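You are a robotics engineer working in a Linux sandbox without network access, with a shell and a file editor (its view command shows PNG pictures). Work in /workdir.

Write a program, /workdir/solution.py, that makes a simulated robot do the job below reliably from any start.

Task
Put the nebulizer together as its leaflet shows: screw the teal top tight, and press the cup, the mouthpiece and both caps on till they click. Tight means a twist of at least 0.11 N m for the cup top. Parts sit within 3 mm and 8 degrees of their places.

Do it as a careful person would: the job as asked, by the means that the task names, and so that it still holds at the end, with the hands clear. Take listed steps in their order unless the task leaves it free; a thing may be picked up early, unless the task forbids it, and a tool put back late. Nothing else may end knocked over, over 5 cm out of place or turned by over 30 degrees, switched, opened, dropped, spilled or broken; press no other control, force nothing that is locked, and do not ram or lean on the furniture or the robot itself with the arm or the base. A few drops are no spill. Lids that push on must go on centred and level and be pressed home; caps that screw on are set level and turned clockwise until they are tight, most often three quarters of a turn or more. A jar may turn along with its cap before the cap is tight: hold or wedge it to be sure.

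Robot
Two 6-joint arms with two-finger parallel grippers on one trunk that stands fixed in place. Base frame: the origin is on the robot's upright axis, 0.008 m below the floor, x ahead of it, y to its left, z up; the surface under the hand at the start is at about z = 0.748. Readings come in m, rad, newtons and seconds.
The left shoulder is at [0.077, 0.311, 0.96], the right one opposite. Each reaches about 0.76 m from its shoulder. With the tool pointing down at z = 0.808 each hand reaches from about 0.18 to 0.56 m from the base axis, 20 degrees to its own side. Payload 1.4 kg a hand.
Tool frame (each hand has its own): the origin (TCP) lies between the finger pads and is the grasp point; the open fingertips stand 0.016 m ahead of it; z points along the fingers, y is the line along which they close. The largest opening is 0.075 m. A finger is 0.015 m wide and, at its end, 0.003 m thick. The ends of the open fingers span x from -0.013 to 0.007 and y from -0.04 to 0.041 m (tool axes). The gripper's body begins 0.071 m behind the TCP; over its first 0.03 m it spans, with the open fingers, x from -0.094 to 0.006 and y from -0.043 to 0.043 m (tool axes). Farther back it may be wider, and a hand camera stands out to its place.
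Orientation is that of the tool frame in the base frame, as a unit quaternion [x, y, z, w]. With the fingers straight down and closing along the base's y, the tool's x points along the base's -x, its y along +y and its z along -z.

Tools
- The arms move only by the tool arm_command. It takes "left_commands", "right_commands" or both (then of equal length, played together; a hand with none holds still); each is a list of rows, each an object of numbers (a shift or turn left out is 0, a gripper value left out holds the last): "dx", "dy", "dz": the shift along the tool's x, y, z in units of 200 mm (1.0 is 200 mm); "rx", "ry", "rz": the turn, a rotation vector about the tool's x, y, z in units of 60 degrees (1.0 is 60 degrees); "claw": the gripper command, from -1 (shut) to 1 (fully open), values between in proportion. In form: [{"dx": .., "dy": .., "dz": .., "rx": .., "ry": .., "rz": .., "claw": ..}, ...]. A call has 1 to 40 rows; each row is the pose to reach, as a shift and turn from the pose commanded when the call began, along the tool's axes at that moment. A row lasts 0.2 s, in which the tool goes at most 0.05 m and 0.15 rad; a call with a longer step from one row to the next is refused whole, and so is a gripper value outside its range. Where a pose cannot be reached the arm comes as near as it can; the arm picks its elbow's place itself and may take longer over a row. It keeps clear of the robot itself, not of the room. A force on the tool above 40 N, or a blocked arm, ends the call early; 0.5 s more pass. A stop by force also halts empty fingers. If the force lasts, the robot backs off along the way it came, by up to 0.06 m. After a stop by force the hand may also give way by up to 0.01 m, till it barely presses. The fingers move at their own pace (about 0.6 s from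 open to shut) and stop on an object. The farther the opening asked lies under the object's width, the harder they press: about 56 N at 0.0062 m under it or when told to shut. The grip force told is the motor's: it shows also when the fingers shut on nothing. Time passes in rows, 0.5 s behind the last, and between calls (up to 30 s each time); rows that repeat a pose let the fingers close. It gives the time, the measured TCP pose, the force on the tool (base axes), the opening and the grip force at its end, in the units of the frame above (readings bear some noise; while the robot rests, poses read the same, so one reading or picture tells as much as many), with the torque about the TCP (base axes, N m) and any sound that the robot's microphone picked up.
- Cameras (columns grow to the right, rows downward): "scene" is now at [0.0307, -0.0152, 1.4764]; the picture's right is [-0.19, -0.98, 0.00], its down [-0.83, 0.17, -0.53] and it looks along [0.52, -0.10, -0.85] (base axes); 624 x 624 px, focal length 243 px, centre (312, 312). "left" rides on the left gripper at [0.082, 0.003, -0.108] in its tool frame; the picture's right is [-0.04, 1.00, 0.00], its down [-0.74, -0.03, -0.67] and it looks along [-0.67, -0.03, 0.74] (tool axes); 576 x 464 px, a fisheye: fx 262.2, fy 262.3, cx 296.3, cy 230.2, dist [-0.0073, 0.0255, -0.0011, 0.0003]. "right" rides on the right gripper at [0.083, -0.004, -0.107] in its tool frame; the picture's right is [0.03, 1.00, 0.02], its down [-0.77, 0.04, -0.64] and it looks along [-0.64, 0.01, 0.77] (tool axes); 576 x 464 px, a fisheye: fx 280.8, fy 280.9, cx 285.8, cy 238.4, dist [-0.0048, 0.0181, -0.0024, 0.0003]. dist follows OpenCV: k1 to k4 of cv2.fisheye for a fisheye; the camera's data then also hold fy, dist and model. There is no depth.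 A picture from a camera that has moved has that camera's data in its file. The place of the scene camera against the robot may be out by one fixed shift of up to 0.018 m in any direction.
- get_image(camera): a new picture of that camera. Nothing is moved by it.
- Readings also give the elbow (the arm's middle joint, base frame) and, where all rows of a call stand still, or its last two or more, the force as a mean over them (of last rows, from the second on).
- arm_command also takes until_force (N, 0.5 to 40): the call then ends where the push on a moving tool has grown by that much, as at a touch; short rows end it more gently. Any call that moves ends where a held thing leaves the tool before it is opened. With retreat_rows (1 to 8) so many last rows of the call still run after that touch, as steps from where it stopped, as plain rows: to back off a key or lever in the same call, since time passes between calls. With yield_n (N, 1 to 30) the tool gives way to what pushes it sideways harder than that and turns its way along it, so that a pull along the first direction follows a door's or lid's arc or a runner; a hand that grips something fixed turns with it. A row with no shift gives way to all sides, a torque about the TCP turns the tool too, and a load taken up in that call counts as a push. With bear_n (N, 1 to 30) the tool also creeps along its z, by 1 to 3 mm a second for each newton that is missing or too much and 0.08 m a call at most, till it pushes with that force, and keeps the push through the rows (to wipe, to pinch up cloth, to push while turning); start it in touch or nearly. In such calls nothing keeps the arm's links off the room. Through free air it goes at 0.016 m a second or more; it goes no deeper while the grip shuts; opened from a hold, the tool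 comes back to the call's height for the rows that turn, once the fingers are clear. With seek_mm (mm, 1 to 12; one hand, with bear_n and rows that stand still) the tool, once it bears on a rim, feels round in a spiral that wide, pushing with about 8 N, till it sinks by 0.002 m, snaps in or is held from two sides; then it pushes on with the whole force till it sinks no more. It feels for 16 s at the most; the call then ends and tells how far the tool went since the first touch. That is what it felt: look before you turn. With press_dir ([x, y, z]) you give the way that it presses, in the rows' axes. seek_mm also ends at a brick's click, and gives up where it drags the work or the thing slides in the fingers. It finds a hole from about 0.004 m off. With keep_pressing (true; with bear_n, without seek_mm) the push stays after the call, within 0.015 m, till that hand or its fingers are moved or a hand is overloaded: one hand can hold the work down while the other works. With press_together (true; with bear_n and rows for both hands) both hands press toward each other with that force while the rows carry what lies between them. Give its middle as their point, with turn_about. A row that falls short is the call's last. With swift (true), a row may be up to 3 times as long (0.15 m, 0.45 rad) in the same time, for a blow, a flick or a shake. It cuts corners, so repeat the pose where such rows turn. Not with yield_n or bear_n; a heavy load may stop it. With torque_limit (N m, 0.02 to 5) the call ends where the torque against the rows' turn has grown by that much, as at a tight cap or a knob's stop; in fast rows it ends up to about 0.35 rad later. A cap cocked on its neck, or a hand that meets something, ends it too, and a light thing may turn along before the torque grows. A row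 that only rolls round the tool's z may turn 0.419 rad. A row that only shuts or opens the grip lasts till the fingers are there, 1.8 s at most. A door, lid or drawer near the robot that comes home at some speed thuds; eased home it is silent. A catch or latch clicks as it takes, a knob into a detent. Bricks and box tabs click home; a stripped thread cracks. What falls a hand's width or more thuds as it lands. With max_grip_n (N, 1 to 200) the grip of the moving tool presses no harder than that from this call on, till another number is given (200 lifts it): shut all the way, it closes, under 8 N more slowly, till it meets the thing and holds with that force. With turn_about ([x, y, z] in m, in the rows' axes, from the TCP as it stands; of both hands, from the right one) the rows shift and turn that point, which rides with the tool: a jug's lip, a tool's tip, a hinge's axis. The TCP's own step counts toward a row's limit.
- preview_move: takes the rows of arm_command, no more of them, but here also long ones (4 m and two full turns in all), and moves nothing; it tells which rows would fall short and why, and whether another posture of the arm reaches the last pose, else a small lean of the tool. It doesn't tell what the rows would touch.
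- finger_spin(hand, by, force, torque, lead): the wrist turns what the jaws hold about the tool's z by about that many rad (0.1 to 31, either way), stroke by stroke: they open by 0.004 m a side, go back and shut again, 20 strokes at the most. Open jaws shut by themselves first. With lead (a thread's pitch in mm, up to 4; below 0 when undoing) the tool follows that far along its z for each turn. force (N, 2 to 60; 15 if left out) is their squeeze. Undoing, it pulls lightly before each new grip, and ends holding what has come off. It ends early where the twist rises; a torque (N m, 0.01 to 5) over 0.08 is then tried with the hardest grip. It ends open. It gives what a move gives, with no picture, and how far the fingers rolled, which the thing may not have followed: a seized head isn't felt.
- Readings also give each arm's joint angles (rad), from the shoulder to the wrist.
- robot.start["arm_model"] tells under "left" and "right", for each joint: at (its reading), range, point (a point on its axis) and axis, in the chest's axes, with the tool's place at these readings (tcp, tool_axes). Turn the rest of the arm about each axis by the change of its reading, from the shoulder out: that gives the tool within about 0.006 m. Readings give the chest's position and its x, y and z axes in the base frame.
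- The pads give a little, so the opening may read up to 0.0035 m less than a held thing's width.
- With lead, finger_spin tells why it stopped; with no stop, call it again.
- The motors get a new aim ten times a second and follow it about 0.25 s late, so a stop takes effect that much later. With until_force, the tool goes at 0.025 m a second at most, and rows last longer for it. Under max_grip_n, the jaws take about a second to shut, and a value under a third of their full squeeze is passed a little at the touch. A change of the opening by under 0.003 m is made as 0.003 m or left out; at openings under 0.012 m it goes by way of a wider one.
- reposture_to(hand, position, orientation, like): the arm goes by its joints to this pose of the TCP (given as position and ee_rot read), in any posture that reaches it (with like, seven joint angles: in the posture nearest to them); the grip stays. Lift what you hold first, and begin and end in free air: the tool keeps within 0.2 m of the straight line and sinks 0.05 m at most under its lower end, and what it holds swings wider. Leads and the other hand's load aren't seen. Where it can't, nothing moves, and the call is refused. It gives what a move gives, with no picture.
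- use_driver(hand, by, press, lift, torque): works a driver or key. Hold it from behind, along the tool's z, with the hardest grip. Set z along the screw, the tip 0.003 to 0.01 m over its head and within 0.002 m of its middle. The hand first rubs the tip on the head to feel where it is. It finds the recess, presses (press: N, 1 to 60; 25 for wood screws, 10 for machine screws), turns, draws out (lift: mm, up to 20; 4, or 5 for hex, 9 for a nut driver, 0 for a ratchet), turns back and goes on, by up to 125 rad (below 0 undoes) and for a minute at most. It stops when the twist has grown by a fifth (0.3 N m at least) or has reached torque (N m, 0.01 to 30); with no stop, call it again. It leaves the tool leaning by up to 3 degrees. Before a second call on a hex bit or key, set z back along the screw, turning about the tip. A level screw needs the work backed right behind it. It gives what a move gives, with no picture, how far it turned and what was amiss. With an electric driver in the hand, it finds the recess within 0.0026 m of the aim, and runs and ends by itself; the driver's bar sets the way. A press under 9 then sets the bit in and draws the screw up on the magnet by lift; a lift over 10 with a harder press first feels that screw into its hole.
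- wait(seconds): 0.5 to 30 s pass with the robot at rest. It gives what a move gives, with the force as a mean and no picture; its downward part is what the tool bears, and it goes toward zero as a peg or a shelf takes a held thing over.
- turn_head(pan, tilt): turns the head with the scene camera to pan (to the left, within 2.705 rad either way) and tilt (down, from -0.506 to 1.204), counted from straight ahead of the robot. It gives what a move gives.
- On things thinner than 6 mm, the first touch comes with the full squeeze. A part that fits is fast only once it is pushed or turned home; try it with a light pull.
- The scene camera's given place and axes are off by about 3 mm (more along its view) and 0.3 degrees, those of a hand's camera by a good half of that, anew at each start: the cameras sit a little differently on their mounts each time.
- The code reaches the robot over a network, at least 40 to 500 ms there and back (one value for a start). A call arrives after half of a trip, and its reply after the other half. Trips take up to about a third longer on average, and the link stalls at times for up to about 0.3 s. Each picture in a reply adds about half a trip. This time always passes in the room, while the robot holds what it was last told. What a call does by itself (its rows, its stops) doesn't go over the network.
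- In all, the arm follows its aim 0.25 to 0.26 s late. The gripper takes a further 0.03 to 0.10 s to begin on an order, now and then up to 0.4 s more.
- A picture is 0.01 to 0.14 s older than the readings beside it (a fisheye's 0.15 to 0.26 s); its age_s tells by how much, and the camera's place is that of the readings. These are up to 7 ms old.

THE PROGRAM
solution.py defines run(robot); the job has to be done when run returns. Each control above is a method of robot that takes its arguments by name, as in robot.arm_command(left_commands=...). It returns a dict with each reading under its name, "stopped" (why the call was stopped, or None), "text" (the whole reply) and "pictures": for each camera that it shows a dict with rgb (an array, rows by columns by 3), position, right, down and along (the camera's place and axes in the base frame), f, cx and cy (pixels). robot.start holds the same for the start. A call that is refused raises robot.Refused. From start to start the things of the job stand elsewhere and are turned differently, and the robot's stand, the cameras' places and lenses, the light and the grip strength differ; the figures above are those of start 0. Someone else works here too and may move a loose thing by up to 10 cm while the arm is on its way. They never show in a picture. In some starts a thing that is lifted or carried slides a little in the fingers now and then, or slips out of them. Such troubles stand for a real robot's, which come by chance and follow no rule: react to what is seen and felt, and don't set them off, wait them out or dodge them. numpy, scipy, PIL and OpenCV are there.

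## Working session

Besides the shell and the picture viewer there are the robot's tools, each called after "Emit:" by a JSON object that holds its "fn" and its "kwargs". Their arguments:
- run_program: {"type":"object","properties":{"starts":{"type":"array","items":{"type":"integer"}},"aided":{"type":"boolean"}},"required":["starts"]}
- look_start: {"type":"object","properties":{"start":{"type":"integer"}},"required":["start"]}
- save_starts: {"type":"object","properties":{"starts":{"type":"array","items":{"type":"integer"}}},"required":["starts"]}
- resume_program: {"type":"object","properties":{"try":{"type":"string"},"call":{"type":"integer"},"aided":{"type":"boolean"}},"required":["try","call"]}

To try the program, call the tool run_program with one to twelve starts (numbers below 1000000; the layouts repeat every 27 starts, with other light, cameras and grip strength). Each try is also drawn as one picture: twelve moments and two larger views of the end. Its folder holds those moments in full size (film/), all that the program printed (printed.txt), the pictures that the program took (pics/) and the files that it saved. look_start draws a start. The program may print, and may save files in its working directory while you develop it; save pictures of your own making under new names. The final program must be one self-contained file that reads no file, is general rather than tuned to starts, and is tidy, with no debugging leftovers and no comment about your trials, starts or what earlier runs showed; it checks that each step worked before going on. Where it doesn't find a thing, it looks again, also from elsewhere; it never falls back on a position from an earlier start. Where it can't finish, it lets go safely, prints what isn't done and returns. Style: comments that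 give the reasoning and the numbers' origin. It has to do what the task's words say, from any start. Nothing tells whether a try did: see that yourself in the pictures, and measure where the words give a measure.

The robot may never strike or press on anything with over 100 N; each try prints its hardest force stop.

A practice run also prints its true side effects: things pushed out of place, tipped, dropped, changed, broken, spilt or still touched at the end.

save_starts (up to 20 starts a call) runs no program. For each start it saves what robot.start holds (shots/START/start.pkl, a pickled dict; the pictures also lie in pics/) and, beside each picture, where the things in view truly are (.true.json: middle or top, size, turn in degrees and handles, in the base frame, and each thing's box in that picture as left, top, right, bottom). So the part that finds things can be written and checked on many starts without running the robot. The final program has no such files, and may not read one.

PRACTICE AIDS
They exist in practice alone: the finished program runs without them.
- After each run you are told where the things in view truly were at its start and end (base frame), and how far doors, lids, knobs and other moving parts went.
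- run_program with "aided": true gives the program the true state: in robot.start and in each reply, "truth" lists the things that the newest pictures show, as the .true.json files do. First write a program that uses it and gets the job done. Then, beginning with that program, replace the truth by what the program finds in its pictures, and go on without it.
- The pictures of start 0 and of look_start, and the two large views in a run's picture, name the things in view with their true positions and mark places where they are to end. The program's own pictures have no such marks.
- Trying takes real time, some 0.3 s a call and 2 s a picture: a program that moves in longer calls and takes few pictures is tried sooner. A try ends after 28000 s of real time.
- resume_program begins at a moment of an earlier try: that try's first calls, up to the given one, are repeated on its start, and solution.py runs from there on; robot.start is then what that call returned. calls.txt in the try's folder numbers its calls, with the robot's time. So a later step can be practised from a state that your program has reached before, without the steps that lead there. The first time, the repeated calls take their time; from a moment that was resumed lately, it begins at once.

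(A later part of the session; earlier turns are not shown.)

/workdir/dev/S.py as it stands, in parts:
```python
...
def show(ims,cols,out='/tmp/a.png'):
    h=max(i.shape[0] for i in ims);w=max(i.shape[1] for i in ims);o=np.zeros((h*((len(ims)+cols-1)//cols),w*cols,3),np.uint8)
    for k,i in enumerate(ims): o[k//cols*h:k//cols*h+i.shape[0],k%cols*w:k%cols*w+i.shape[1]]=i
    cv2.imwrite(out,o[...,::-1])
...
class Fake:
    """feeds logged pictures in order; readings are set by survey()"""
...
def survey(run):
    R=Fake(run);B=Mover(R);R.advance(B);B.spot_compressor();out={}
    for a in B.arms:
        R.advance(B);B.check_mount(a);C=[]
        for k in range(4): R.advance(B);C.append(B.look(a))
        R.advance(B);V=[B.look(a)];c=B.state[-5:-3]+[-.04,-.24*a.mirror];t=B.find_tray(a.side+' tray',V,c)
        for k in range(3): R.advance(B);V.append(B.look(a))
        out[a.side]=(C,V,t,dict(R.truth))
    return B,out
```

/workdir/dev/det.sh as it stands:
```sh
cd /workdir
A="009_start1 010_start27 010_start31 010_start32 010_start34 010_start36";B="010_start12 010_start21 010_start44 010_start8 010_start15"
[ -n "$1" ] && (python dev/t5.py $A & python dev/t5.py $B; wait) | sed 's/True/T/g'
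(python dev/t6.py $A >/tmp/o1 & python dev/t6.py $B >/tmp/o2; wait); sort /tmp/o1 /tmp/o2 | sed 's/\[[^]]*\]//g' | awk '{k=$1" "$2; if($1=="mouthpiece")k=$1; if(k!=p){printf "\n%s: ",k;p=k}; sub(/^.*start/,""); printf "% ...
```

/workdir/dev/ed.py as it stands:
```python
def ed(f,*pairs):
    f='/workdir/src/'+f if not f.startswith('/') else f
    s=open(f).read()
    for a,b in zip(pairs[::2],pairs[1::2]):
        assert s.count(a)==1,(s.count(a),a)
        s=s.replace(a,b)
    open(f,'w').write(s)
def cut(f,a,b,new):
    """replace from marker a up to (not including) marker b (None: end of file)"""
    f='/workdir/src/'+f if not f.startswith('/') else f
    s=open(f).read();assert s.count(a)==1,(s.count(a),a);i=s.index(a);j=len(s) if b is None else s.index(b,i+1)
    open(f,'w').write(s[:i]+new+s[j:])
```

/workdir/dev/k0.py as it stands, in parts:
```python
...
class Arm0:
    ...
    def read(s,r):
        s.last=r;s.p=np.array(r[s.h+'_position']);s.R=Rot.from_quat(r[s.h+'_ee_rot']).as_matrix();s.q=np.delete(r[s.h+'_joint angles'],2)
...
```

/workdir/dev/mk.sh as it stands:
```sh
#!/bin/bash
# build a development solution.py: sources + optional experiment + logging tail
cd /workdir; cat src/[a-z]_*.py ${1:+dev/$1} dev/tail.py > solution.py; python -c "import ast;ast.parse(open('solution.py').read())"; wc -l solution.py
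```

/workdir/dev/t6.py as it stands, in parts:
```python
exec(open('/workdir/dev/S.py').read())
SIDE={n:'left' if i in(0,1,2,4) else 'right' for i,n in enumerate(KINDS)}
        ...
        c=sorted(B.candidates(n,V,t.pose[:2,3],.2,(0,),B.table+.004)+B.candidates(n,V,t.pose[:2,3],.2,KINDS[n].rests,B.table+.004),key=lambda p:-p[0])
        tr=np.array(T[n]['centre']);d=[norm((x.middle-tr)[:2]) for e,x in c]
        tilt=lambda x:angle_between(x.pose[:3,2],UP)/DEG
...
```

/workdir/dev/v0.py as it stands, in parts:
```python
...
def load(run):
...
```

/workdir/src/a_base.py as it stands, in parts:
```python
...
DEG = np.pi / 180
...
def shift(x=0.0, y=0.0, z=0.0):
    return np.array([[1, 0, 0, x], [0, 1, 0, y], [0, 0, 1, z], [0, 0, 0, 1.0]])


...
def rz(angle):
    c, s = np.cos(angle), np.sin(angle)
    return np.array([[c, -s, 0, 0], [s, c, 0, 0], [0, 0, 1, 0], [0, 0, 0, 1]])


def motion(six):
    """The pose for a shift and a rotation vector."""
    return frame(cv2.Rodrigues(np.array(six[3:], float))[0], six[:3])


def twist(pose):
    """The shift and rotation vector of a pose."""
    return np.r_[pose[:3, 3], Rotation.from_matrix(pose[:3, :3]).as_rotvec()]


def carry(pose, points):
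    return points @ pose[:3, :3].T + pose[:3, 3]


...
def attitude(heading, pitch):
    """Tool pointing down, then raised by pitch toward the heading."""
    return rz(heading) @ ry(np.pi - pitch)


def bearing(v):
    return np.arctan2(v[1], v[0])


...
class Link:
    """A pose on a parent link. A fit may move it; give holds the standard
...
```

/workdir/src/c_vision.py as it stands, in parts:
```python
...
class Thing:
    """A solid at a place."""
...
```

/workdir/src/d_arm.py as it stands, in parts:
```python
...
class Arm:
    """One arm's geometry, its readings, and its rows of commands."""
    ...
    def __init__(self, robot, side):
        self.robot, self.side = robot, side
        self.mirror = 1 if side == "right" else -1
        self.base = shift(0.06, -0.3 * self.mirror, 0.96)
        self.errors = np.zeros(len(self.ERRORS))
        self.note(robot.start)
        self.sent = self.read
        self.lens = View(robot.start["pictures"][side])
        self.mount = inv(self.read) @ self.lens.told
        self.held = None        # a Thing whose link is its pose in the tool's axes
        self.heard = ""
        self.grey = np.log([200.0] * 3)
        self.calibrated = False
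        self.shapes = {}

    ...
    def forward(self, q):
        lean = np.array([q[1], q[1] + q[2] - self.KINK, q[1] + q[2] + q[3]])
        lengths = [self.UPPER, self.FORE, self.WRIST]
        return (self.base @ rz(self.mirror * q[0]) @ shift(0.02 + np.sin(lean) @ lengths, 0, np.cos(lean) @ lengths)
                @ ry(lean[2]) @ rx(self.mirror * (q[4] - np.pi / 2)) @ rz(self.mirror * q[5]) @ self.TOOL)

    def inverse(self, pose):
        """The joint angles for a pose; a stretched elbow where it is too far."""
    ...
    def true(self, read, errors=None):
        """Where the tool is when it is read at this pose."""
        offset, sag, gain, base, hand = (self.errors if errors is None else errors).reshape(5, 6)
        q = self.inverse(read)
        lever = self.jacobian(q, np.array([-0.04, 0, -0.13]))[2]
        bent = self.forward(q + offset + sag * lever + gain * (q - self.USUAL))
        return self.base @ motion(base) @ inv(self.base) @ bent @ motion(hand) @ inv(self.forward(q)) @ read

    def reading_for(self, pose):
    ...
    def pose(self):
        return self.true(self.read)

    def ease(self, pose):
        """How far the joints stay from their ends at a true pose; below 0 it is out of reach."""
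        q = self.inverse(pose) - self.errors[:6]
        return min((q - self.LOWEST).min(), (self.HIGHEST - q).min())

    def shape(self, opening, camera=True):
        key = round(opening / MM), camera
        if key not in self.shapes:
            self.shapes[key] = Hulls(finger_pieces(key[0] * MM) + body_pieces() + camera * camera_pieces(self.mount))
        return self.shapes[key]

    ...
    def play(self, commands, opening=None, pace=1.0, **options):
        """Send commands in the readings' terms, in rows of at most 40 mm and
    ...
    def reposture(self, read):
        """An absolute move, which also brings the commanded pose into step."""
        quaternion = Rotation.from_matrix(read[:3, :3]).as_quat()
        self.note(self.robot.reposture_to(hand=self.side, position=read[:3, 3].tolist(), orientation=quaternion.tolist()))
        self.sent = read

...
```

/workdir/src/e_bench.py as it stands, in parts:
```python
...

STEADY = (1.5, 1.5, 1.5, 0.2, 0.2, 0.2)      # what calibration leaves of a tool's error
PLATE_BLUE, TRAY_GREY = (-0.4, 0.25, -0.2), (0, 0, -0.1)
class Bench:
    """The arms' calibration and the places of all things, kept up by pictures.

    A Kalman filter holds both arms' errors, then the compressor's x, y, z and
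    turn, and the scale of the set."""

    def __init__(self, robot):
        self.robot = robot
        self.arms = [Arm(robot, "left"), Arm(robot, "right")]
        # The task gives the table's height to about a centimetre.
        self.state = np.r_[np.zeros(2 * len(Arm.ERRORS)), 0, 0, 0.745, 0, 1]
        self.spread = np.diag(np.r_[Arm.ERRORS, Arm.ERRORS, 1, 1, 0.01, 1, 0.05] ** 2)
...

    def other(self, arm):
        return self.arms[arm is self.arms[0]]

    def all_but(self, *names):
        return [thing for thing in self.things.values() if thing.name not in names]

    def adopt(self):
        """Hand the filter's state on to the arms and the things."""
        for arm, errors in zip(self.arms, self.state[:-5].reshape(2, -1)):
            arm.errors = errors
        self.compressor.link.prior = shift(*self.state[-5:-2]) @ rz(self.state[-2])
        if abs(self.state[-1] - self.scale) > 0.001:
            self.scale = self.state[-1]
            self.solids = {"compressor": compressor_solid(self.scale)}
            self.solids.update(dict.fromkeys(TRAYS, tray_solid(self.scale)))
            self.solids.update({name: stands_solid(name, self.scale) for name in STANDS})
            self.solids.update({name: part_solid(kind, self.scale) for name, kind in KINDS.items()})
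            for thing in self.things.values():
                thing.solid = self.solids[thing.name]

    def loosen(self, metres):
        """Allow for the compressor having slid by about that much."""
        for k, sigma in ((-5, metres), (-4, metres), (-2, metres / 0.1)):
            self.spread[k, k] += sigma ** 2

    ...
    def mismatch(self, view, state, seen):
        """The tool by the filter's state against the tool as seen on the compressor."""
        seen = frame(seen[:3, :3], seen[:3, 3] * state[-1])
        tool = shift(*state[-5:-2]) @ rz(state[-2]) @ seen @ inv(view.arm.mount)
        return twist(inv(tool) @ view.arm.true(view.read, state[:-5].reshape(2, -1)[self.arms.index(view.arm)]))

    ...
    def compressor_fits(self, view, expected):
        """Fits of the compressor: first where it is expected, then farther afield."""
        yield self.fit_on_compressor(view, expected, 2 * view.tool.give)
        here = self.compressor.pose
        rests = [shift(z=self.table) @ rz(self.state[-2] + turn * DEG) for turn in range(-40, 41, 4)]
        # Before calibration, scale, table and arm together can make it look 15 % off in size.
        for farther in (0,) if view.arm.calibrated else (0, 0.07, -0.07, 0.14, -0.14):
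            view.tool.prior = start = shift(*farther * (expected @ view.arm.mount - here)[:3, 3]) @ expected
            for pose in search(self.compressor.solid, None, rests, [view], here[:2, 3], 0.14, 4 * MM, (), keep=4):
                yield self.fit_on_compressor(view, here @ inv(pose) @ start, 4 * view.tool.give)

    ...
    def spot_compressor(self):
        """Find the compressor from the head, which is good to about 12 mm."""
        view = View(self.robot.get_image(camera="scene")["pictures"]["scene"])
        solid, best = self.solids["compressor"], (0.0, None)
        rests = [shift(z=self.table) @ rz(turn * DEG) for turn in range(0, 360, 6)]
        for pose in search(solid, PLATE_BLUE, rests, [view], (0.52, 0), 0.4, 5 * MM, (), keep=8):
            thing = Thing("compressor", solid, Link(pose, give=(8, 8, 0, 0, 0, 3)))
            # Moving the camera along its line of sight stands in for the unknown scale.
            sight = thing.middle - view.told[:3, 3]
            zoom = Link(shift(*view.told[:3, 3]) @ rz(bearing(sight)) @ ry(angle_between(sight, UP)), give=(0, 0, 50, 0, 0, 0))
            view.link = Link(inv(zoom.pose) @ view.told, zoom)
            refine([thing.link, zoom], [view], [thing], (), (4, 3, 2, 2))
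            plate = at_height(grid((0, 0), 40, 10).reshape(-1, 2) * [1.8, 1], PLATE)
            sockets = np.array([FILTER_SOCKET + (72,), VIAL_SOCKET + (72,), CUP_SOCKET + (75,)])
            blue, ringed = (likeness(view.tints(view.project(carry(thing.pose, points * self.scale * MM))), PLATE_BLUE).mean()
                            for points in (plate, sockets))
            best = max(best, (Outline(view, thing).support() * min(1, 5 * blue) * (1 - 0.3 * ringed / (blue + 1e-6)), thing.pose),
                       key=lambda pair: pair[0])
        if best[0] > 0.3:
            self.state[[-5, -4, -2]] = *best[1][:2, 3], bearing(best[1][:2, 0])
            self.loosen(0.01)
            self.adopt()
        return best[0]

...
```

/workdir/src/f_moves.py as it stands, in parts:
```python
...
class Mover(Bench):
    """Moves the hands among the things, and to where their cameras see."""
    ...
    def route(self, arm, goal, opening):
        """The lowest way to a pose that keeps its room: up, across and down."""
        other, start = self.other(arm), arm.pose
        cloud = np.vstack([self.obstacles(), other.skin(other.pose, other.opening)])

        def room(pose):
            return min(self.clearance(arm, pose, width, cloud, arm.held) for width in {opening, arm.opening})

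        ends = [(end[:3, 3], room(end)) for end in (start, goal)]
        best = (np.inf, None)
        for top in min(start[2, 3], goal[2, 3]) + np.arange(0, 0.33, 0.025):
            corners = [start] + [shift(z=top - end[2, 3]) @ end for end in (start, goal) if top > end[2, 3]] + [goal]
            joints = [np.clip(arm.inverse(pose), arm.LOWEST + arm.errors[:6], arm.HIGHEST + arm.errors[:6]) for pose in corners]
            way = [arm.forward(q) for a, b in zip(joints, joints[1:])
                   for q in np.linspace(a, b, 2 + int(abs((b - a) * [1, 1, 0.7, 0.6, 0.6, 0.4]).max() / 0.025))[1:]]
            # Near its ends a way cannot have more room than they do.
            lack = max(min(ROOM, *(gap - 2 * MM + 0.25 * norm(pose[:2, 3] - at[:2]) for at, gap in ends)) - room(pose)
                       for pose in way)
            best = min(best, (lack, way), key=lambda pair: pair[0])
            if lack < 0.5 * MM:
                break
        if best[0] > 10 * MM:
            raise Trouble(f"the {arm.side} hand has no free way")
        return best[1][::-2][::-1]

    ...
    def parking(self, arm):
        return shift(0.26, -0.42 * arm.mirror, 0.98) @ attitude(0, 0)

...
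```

View /tmp/a.png

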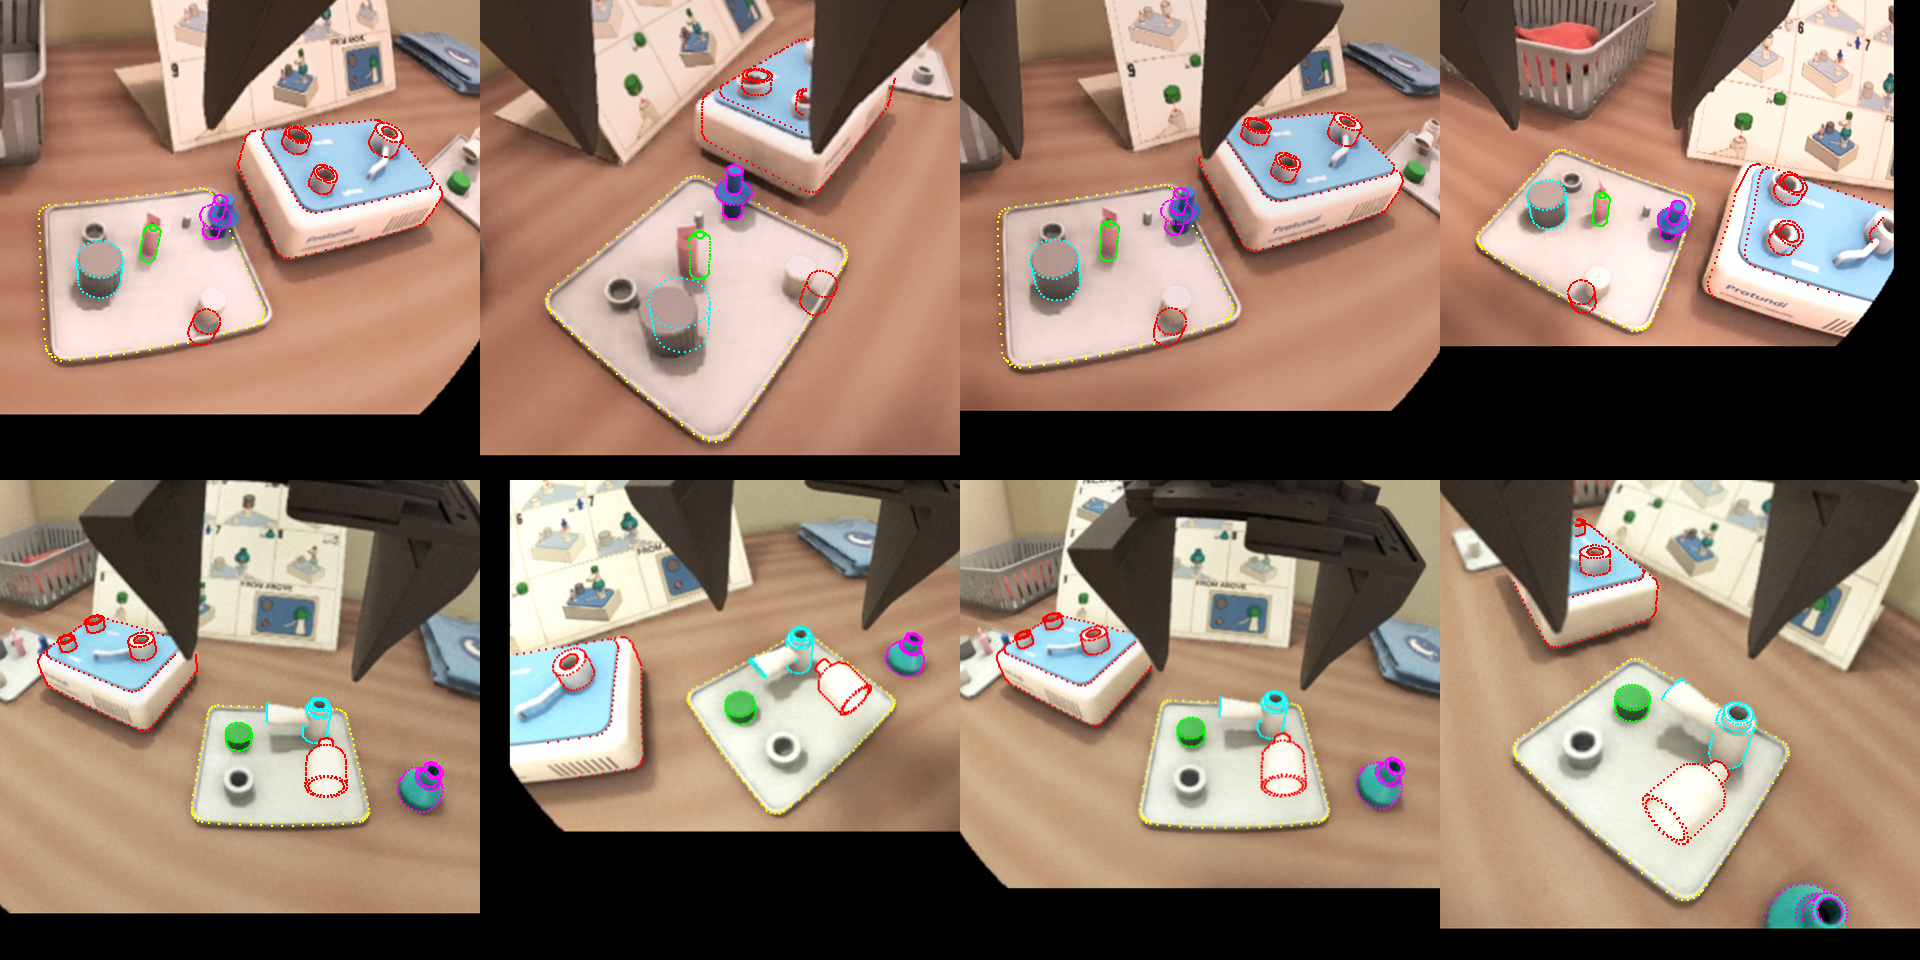

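```bash
cd /workdir && cat > /tmp/p.py <<'EOF'
exec(open('/workdir/dev/ed.py').read())
cut('e_bench.py','    A Kalman filter holds both','    def other(self','''    A Kalman filter holds both arms' errors, then the compressor's x, y and turn,
    and the scale of the set. Its frame is fixed to the work: the table is at
    TABLE and the compressor starts where the head sees it. How high and where
    the robot really stands against them is measured as an error of its arms."""

    def __init__(self, robot):
        self.robot = robot
        self.arms = [Arm(robot, "left"), Arm(robot, "right")]
        self.state = np.r_[np.zeros(2 * len(Arm.ERRORS) + 3), 1]
        self.spread = np.diag(np.r_[Arm.ERRORS, Arm.ERRORS, 0, 0, 0, 0.05] ** 2)
        about_work = shift(0.55) @ rz(2 * DEG) @ shift(-0.55)
        for doubt in (shift(x=0.012), shift(y=0.012), shift(z=0.01), about_work):
            both = np.r_[np.ravel([np.r_[np.zeros(18), twist(inv(arm.base) @ doubt @ arm.base), np.zeros(6)]
                                   for arm in self.arms]), np.zeros(4)]
            self.spread += np.outer(both, both)
        self.scale, self.solids, self.things = 0.0, {}, {}
        self.compressor = self.things["compressor"] = Thing("compressor", None, Link(np.eye(4)))
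        self.adopt()

''')
ed('e_bench.py','self.state[:-5].reshape(2, -1)):','self.state[:-4].reshape(2, -1)):','shift(*self.state[-5:-2]) @','shift(*self.state[-4:-2], TABLE) @',
'((-5, metres), (-4, metres)','((-4, metres), (-3, metres)','shift(*state[-5:-2]) @','shift(*state[-4:-2], TABLE) @','state[:-5].reshape(2, -1)[','state[:-4].reshape(2, -1)[',
'''            self.state[[-5, -4, -2]] = *best[1][:2, 3], bearing(best[1][:2, 0])
            self.loosen(0.01)
''','''            self.state[-4:-1] = *best[1][:2, 3], bearing(best[1][:2, 0])
            self.loosen(0.015 * any(arm.calibrated for arm in self.arms))
''','STEADY = (','TABLE = 0.748\nSTEADY = (',
'''            for thing in self.things.values():
                thing.solid''','''            for thing in self.all_but() + [arm.held for arm in self.arms if arm.held]:
                thing.solid''')
for f in ('src/e_bench.py','src/f_moves.py','dev/t6.py'):
    s=open(f).read().replace('self.table','TABLE').replace('B.table','TABLE');open(f,'w').write(s)
for f in ('dev/S.py','dev/e5.py'):
    s=open(f).read().replace('state[-5:-3]','state[-4:-2]');open(f,'w').write(s)
ed('d_arm.py','''        return self.base @ motion(base) @ inv(self.base) @ bent @ motion(hand) @ inv(self.forward(q)) @ read
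''','''        return self.stance @ bent @ motion(hand) @ inv(self.forward(q)) @ read
''') if 0 else None
cut('d_arm.py','    def ease(self, pose):','    def shape(','''    def correct_by(self, errors):
        self.errors = errors
        self.stance = self.base @ motion(errors[18:24]) @ inv(self.base)

    def joints(self, pose):
        """Roughly what the joints read at a true pose."""
        return self.inverse(inv(self.stance) @ pose) - self.errors[:6]

    def pose_of(self, joints):
        return self.stance @ self.forward(joints + self.errors[:6])

    def ease(self, pose):
        """How far the joints stay from their ends at a true pose; below 0 it is out of reach."""
        q = self.joints(pose)
        return min((q - self.LOWEST).min(), (self.HIGHEST - q).min())

''')
ed('d_arm.py','self.errors = np.zeros(len(self.ERRORS))','self.correct_by(np.zeros(len(self.ERRORS)))')
ed('f_moves.py','np.clip(arm.inverse(pose), arm.LOWEST + arm.errors[:6], arm.HIGHEST + arm.errors[:6])','np.clip(arm.joints(pose), arm.LOWEST, arm.HIGHEST)','arm.forward(q) for a, b','arm.pose_of(q) for a, b')
ed('/workdir/dev/t6.py',"tr=np.array(T[n]['centre'])","tr=carry(B.compressor.pose@inv(tpose(T['nebulizer compressor'])),np.array(T[n]['centre']))","dd<.024","dd<.012")
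open('dev/S.py','a').write("def tpose(t): return shift(*t['centre'][:2],t['foot_top_z'][0])@rz(t['yaw']*DEG)\n")
EOF
python /tmp/p.py; bash dev/det.sh 1 | sed 's/\[T, T, T, T, T, T, T, T\]/ok/g'; grep -h 'filter cap\|cup top' /tmp/o1 /tmp/o2 | cut -c1-100
```

```text
010_start12 [ok, ok] 1.078 1.079
010_start21 [ok, ok] 0.942 0.942
010_start44 [ok, ok] 1.071 1.074
010_start8 [ok, ok] 1.019 1.011
010_start15 [ok, ok] 1.03 1.026
009_start1 [ok, ok] 0.953 0.953
010_start27 [ok, ok] 0.946 0.942
010_start31 [ok, ok] 0.969 0.963
010_start32 [ok, ok] 0.96 0.963
010_start34 [ok, ok] 0.983 0.979
010_start36 [ok, ok] 0.991 0.989

air filter: 1:0.47/0.19 12:0.45/0.23 15:0.43/0.17 21:0.46/0.21 27:0.44/0.12 31:0.4/0.17 32:0.43/0.14 34:0.47/0.21 36:0.43/0.16 44:0.46/0.21 8:0.43/0.19 
cup top: 1:0.3/0.12 12:0.39/0.1 15:0.38/0.14 21:0.39/0.15 27:0.38/0.11 31:0.36/0.16 32:0.37/0.14 34:0.35/0.08 36:0.36/0.16 44:0.41/0.16 8:0.34/0.13 
filter cap: 1:0.46/0.21 12:0.45/0.18 15:0.49/0.26 21:0.45/0.17 27:0.45/0.19 31:0.47/0.16 32:0.43/0.21 34:0.44/0.2 36:0.41/0.13 44:0.48/0.22 8:0.43/0.16 
medicine cup: 1:0.24/0.17 12:0.35/0.22 15:0.38/0.19 21:0.35/0.07 27:0.34/0.12 31:0.28/0.08 32:0.37/0.18 34:0.29/0.22 36:0.29/0.17 44:0.38/0.19 8:0.21/0.08 
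mist baffle: 1:0.56/0.14 12:0.52/0.15 15:0.55/0.19 21:0.53/0.17 27:0.48/0.14 31:0.53/0.17 32:0.53/0.17 34:0.53/0.18 36:0.54/0.14 44:0.58/0.16 8:0.54/0.19 
mouthpiece: 1:0.29/0.21 12:0.29/0.14 15:0.34/0.25 21:0.34/0.24 27:0.34/0.24 31:0.33/0.23 32:0.4/0.08 34:0.41/0.33 36:0.29/0.22 44:0.35/0.26 8:0.34/0.25 
saline vial: 1:0.43/0.24 12:0.45/0.08 15:0.4/0.12 21:0.4/0.23 27:0.42/0.14 31:0.44/0.24 32:0.39/0.18 34:0.22/0.08 36:0.45/0.22 44:0.34/0.13 8:0.39/0.19 
valve cap: 1:0.6/0.35 12:0.62/0.33 15:0.49/0.27 21:0.59/0.32 27:0.6/0.34 31:0.59/0.33 32:0.53/0.27 34:0.58/0.35 36:0.59/0.33 44:0.6/0.34 8:0.45/0.23 filter cap    start1   tilt   0 good 0.46 [ 0.02 -0.01 -0.54] [ 0.69  1.43 -1.  ] bad 0.21 3 91 1.4s
cup top       start1   tilt   0 good 0.3 [-0.8  -0.04 -0.76] [-1.67  0.93  0.73] bad 0.12 7 115 1.3s
filter cap    start27  tilt   0 good 0.45 [ 0.04 -0.01 -0.42] [2.35 0.39 0.04] bad 0.19 3 90 1.5s
cup top       start27  tilt   0 good 0.38 [-0.76  0.05 -0.73] [-1.19 -0.45  0.7 ] bad 0.11 6 113 1.2
filter cap    start31  tilt   0 good 0.47 [ 0.04 -0.02 -0.48] [ 1.03  0.95 -0.95] bad 0.16 231 0 1.7
cup top       start31  tilt   0 good 0.36 [-0.86 -0.01 -0.72] [-1.89 -1.23 -0.83] bad 0.16 10 115 1.
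filter cap    start32  tilt   0 good 0.43 [ 0.02  0.01 -0.24] [2.08 0.18 0.65] bad 0.21 2 91 1.6s
cup top       start32  tilt   0 good 0.37 [-0.91 -0.04 -0.75] [-3.12  1.78  0.91] bad 0.14 11 117 1.
filter cap    start34  tilt   0 good 0.44 [ 0.03 -0.02 -0.33] [-0.17  1.8  -0.06] bad 0.2 4 90 1.8s
cup top       start34  tilt   0 good 0.35 [-0.86 -0.03 -0.64] [ 0.2  -0.86  1.61] bad 0.08 6 114 1.3
filter cap    start36  tilt   0 good 0.41 [ 0.02 -0.   -0.46] [-0.31 -0.37 -0.7 ] bad 0.13 3 92 1.4s
cup top       start36  tilt   0 good 0.36 [-0.87  0.06 -0.77] [0.78 1.19 0.01] bad 0.16 3 116 1.3s
filter cap    start12  tilt   0 good 0.45 [ 0.03 -0.01 -0.29] [ 2.27  0.03 -0.55] bad 0.18 1 90 1.6s
cup top       start12  tilt   0 good 0.39 [-0.93  0.04 -0.68] [-0.2  -0.1  -1.32] bad 0.1 8 115 1.6s
filter cap    start21  tilt   0 good 0.45 [ 0.02 -0.02 -0.34] [-1.28  0.76 -0.95] bad 0.17 2 89 1.4s
cup top       start21  tilt   0 good 0.39 [-0.71  0.02 -0.82] [ 0.98 -0.51 -0.91] bad 0.15 10 116 1.
filter cap    start44  tilt   0 good 0.48 [ 0.03 -0.01 -0.37] [ 0.38 -0.95 -0.39] bad 0.22 2 90 1.7s
cup top       start44  tilt   0 good 0.41 [-0.86 -0.   -0.76] [-0.39 -0.7  -0.35] bad 0.16 3 115 1.7
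filter cap    start8   tilt   0 good 0.43 [ 0.03 -0.01 -0.41] [ 0.77  3.69 -1.41] bad 0.16 3 91 1.4s
cup top       start8   tilt   0 good 0.34 [-0.8   0.07 -0.67] [-0.64 -1.36  0.58] bad 0.13 7 114 1.2
filter cap    start15  tilt   0 good 0.49 [ 0.03  0.02 -0.72] [ 0.37  0.71 -1.02] bad 0.26 3 89 1.9s
cup top       start15  tilt   0 good 0.38 [-0.9   0.08 -0.73] [ 3.79 -1.57  1.67] bad 0.14 10 116 1.
```

```bash
cd /workdir && cat > dev/e6.py <<'EOF'
def run(robot):
    B=Mover(robot);a=B.arms[1];rng=np.random.default_rng(1);D=[]
    a.reposture(B.parking(a))
    for P in (shift(.5,-.1,.95)@attitude(.4,.6),shift(.42,-.25,.88)@attitude(.6,.2)):
        a.play([P,P]);q0=a.inverse(P);q=q0.copy()
        for k in range(70):
            q=q+rng.normal(size=6)*np.array([1,1,1,1.5,1.5,1.5])*rng.choice([.002,.005,.012])-.1*(q-q0)
            a.play([a.forward(q)],pace=.5);D.append(np.r_[q,a.inverse(a.read),np.delete(LOG.log[-1][2]['right_joint angles'],2)])
    np.save('D.npy',D)
EOF
dev/mk.sh e6.py
```

```text
1222 solution.py
```

Emit:
{"fn": "run_program", "kwargs": {"starts": [0,1]}}

```text
start 0: the program ran to its end; ended at 164 s after 143 calls; force stops 0; side effects: none; picture: runs/011_start0/film.png
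truly, at the start (base frame, m): nebulizer compressor middle [0.518, -0.033, 0.786], turned -111.0 degrees; air filter middle [0.499, 0.211, 0.764], turned 72.0 degrees; saline vial middle [0.566, 0.278, 0.775], turned 14.0 degrees; mist baffle middle [0.572, 0.175, 0.773], turned 88.0 degrees; filter cap middle [0.487, 0.273, 0.766], turned 80.0 degrees; medicine cup middle [0.42, -0.24, 0.771], turned -27.0 degrees; cup top middle [0.429, -0.293, 0.771], turned -159.0 degrees; mouthpiece middle [0.502, -0.264, 0.775], turned -178.0 degrees; valve cap middle [0.488, -0.187, 0.759], turned 169.0 degrees; nebulizer cup tray middle [0.465, -0.247, 0.757], turned -88.0 degrees; nebulizer filter tray middle [0.532, 0.221, 0.756], turned -96.0 degrees
truly, at the end (base frame, m): nebulizer compressor middle [0.518, -0.033, 0.786], turned -111.0 degrees; air filter middle [0.499, 0.211, 0.764], turned 72.0 degrees; saline vial middle [0.566, 0.278, 0.775], turned 14.0 degrees; mist baffle middle [0.572, 0.175, 0.773], turned 88.0 degrees; filter cap middle [0.487, 0.273, 0.766], turned 80.0 degrees; medicine cup middle [0.42, -0.24, 0.771], turned -27.0 degrees; cup top middle [0.429, -0.293, 0.771], turned -159.0 degrees; mouthpiece middle [0.502, -0.264, 0.775], turned -178.0 degrees; valve cap middle [0.488, -0.187, 0.759], turned 169.0 degrees; nebulizer cup tray middle [0.465, -0.247, 0.757], turned -88.0 degrees; folded blue pajama top middle [0.695, -0.538, 0.779], turned -98.0 degrees; folded blue pajama top middle [0.706, -0.535, 0.758], turned -100.0 degrees; nebulizer leaflet middle [0.804, -0.067, 0.88], turned -98.0 degrees; nebulizer filter tray middle [0.532, 0.221, 0.756], turned -96.0 degrees

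start 1: the program ran to its end; ended at 115 s after 143 calls; force stops 0; side effects: none; picture: runs/011_start1/film.png
truly, at the start (base frame, m): nebulizer compressor middle [0.548, -0.08, 0.784], turned -112.0 degrees; air filter middle [0.527, 0.138, 0.761], turned -22.0 degrees; saline vial middle [0.592, 0.157, 0.773], turned -138.0 degrees; mist baffle middle [0.587, 0.093, 0.771], turned 171.0 degrees; filter cap middle [0.524, 0.206, 0.764], turned 100.0 degrees; medicine cup middle [0.434, -0.25, 0.768], turned 108.0 degrees; cup top middle [0.423, -0.409, 0.765], turned 31.0 degrees; mouthpiece middle [0.492, -0.294, 0.773], turned 152.0 degrees; valve cap middle [0.516, -0.213, 0.757], turned 74.0 degrees; nebulizer cup tray middle [0.47, -0.26, 0.755], turned -118.0 degrees
truly, at the end (base frame, m): nebulizer compressor middle [0.548, -0.08, 0.784], turned -112.0 degrees; air filter middle [0.527, 0.138, 0.761], turned -22.0 degrees; saline vial middle [0.592, 0.157, 0.773], turned -138.0 degrees; mist baffle middle [0.587, 0.093, 0.771], turned 171.0 degrees; filter cap middle [0.524, 0.206, 0.764], turned 100.0 degrees; medicine cup middle [0.434, -0.25, 0.768], turned 108.0 degrees; cup top middle [0.423, -0.409, 0.765], turned 31.0 degrees; mouthpiece middle [0.492, -0.294, 0.773], turned 152.0 degrees; valve cap middle [0.516, -0.213, 0.757], turned 74.0 degrees; nebulizer cup tray middle [0.47, -0.26, 0.755], turned -118.0 degrees; nebulizer leaflet middle [0.755, -0.13, 0.878], turned -105.0 degrees; folded blue pajama top middle [0.666, -0.598, 0.776], turned -103.0 degrees; folded blue pajama top middle [0.677, -0.597, 0.755], turned -105.0 degrees
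```

```bash
cd /workdir && python -c "import matplotlib" ; cat > /tmp/v.py <<'EOF'
exec(open('/workdir/dev/S.py').read())
ims=[]
for j in range(6):
  for r in (0,1):
    D=np.load(f'/workdir/runs/011_start{r}/D.npy')[:70]
    im=np.full((190,900,3),255,np.uint8);c=D[:,j];m=D[:,6+j];lag=(c-m).mean()
    for y,col in((c-c.mean(),(255,0,0)),(m-m.mean(),(0,0,255))):
        P=np.c_[np.arange(70)*12+20,95-y*2000].astype(np.int32);cv2.polylines(im,[P],False,col,1,cv2.LINE_AA)
        for p in P: cv2.circle(im,tuple(map(int,p)),2,col,-1)
    cv2.putText(im,f'J{j+1} lag {(c-m).min()*1e3:.1f}..{(c-m).max()*1e3:.1f} mrad',(3,14),0,.5,(0,0,0),1);ims.append(im)
show(ims,2)
EOF
python /tmp/v.py
```

```text
Traceback (most recent call last):
  File "<string>", line 1, in <module>
    import matplotlib
ModuleNotFoundError: No module named 'matplotlib'
```

View /tmp/a.png

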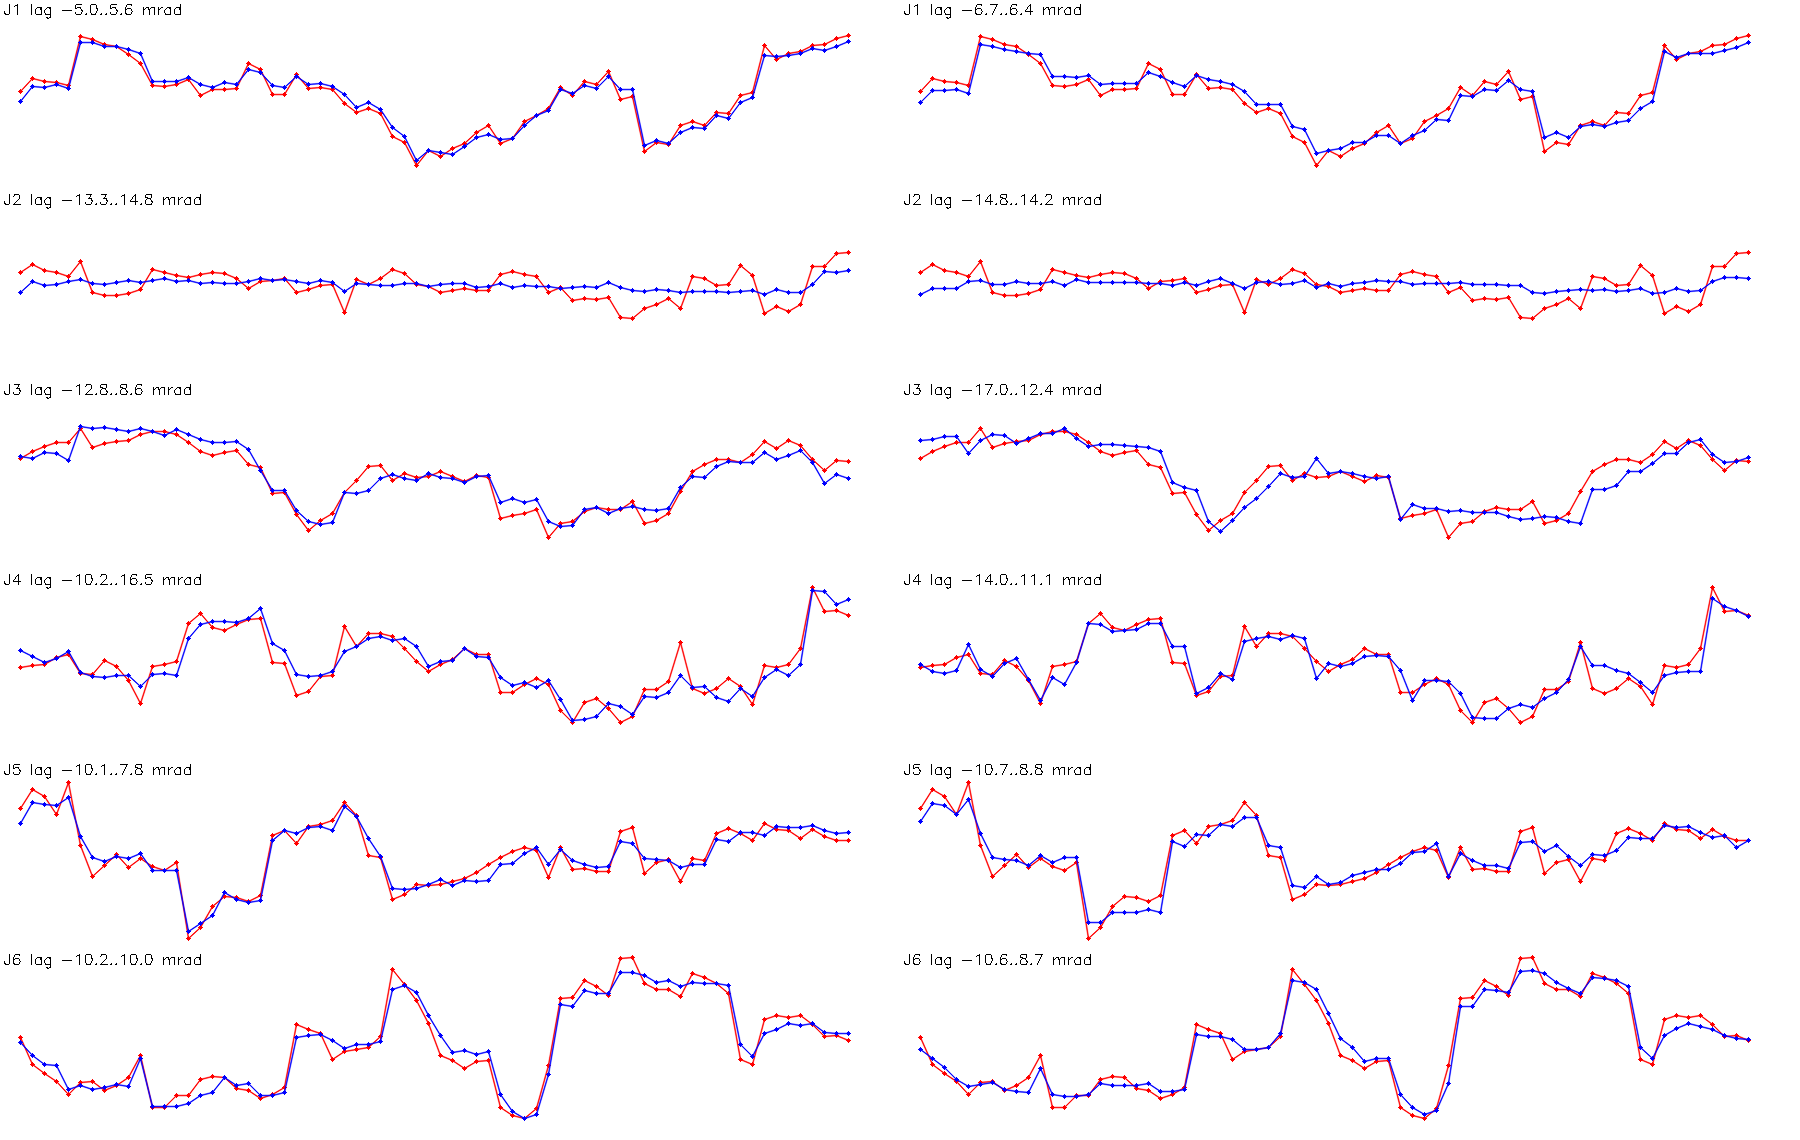

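```bash
cd /workdir && cat > /tmp/v.py <<'EOF'
exec(open('/workdir/dev/S.py').read())
ims=[];a=Mover(Fake('011_start0')).arms[1]
for j in range(6):
  for r in (0,1):
    D=np.load(f'/workdir/runs/011_start{r}/D.npy')[70*r:70*r+70];P0=a.forward(D[0,:6]);R=rz(-D[0,0])
    f=lambda q:np.r_[(R@(a.forward(q)-P0))[:3,3],.3*twist(R@a.forward(q)@inv(R@P0))[3:]]
    c=np.array([f(d[:6]) for d in D])[:,j];m=np.array([f(d[6:12]) for d in D])[:,j]
    im=np.full((190,900,3),255,np.uint8)
    for y,col in((c-c.mean(),(255,0,0)),(m-c.mean(),(0,0,255))):
        P=np.c_[np.arange(70)*12+20,95-y*5000].astype(np.int32);cv2.polylines(im,[P],False,col,1,cv2.LINE_AA)
        for p in P: cv2.circle(im,tuple(map(int,p)),2,col,-1)
    cv2.putText(im,f'{"out side up rx ry rz".split()[j]} lag {(c-m).min()*1e3:.1f}..{(c-m).max()*1e3:.1f} sd {(c-m).std()*1e3:.1f}',(3,14),0,.5,(0,0,0),1);ims.append(im)
show(ims,2)
print(np.diff([l[2]['t'] for l in Fake('011_start0').log[5:40]]),np.diff([l[2]['t'] for l in Fake('011_start1').log[5:40]]))
print(np.std(D[:,6:12]-D[:,12:]*[1,1,1,1,1,1],0)*1e3)
EOF
python /tmp/v.py
```

```text
[1.1 1.2 1.1 1.1 1.1 1.1 1.2 1.  1.2 1.1 1.2 1.1 1.1 1.1 1.1 1.2 1.1 1.1 1.1 1.1 1.1 1.1 1.2 1.1 1.1 1.1 1.1 1.1 1.1 1.1 1.1 1.1 1.2 1.2] [0.7 0.8 0.8 0.7 0.8 0.8 0.7 0.8 0.8 0.7 0.8 0.7 0.8 0.8 0.7 0.8 0.8 0.7 0.8 0.8 0.7 0.9 0.8 0.7 0.8 0.8 0.7 0.8 0.8 0.7 0.8 0.8 0.8 0.8]
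[0.72 0.8  1.09 1.13 1.   1.01]
```

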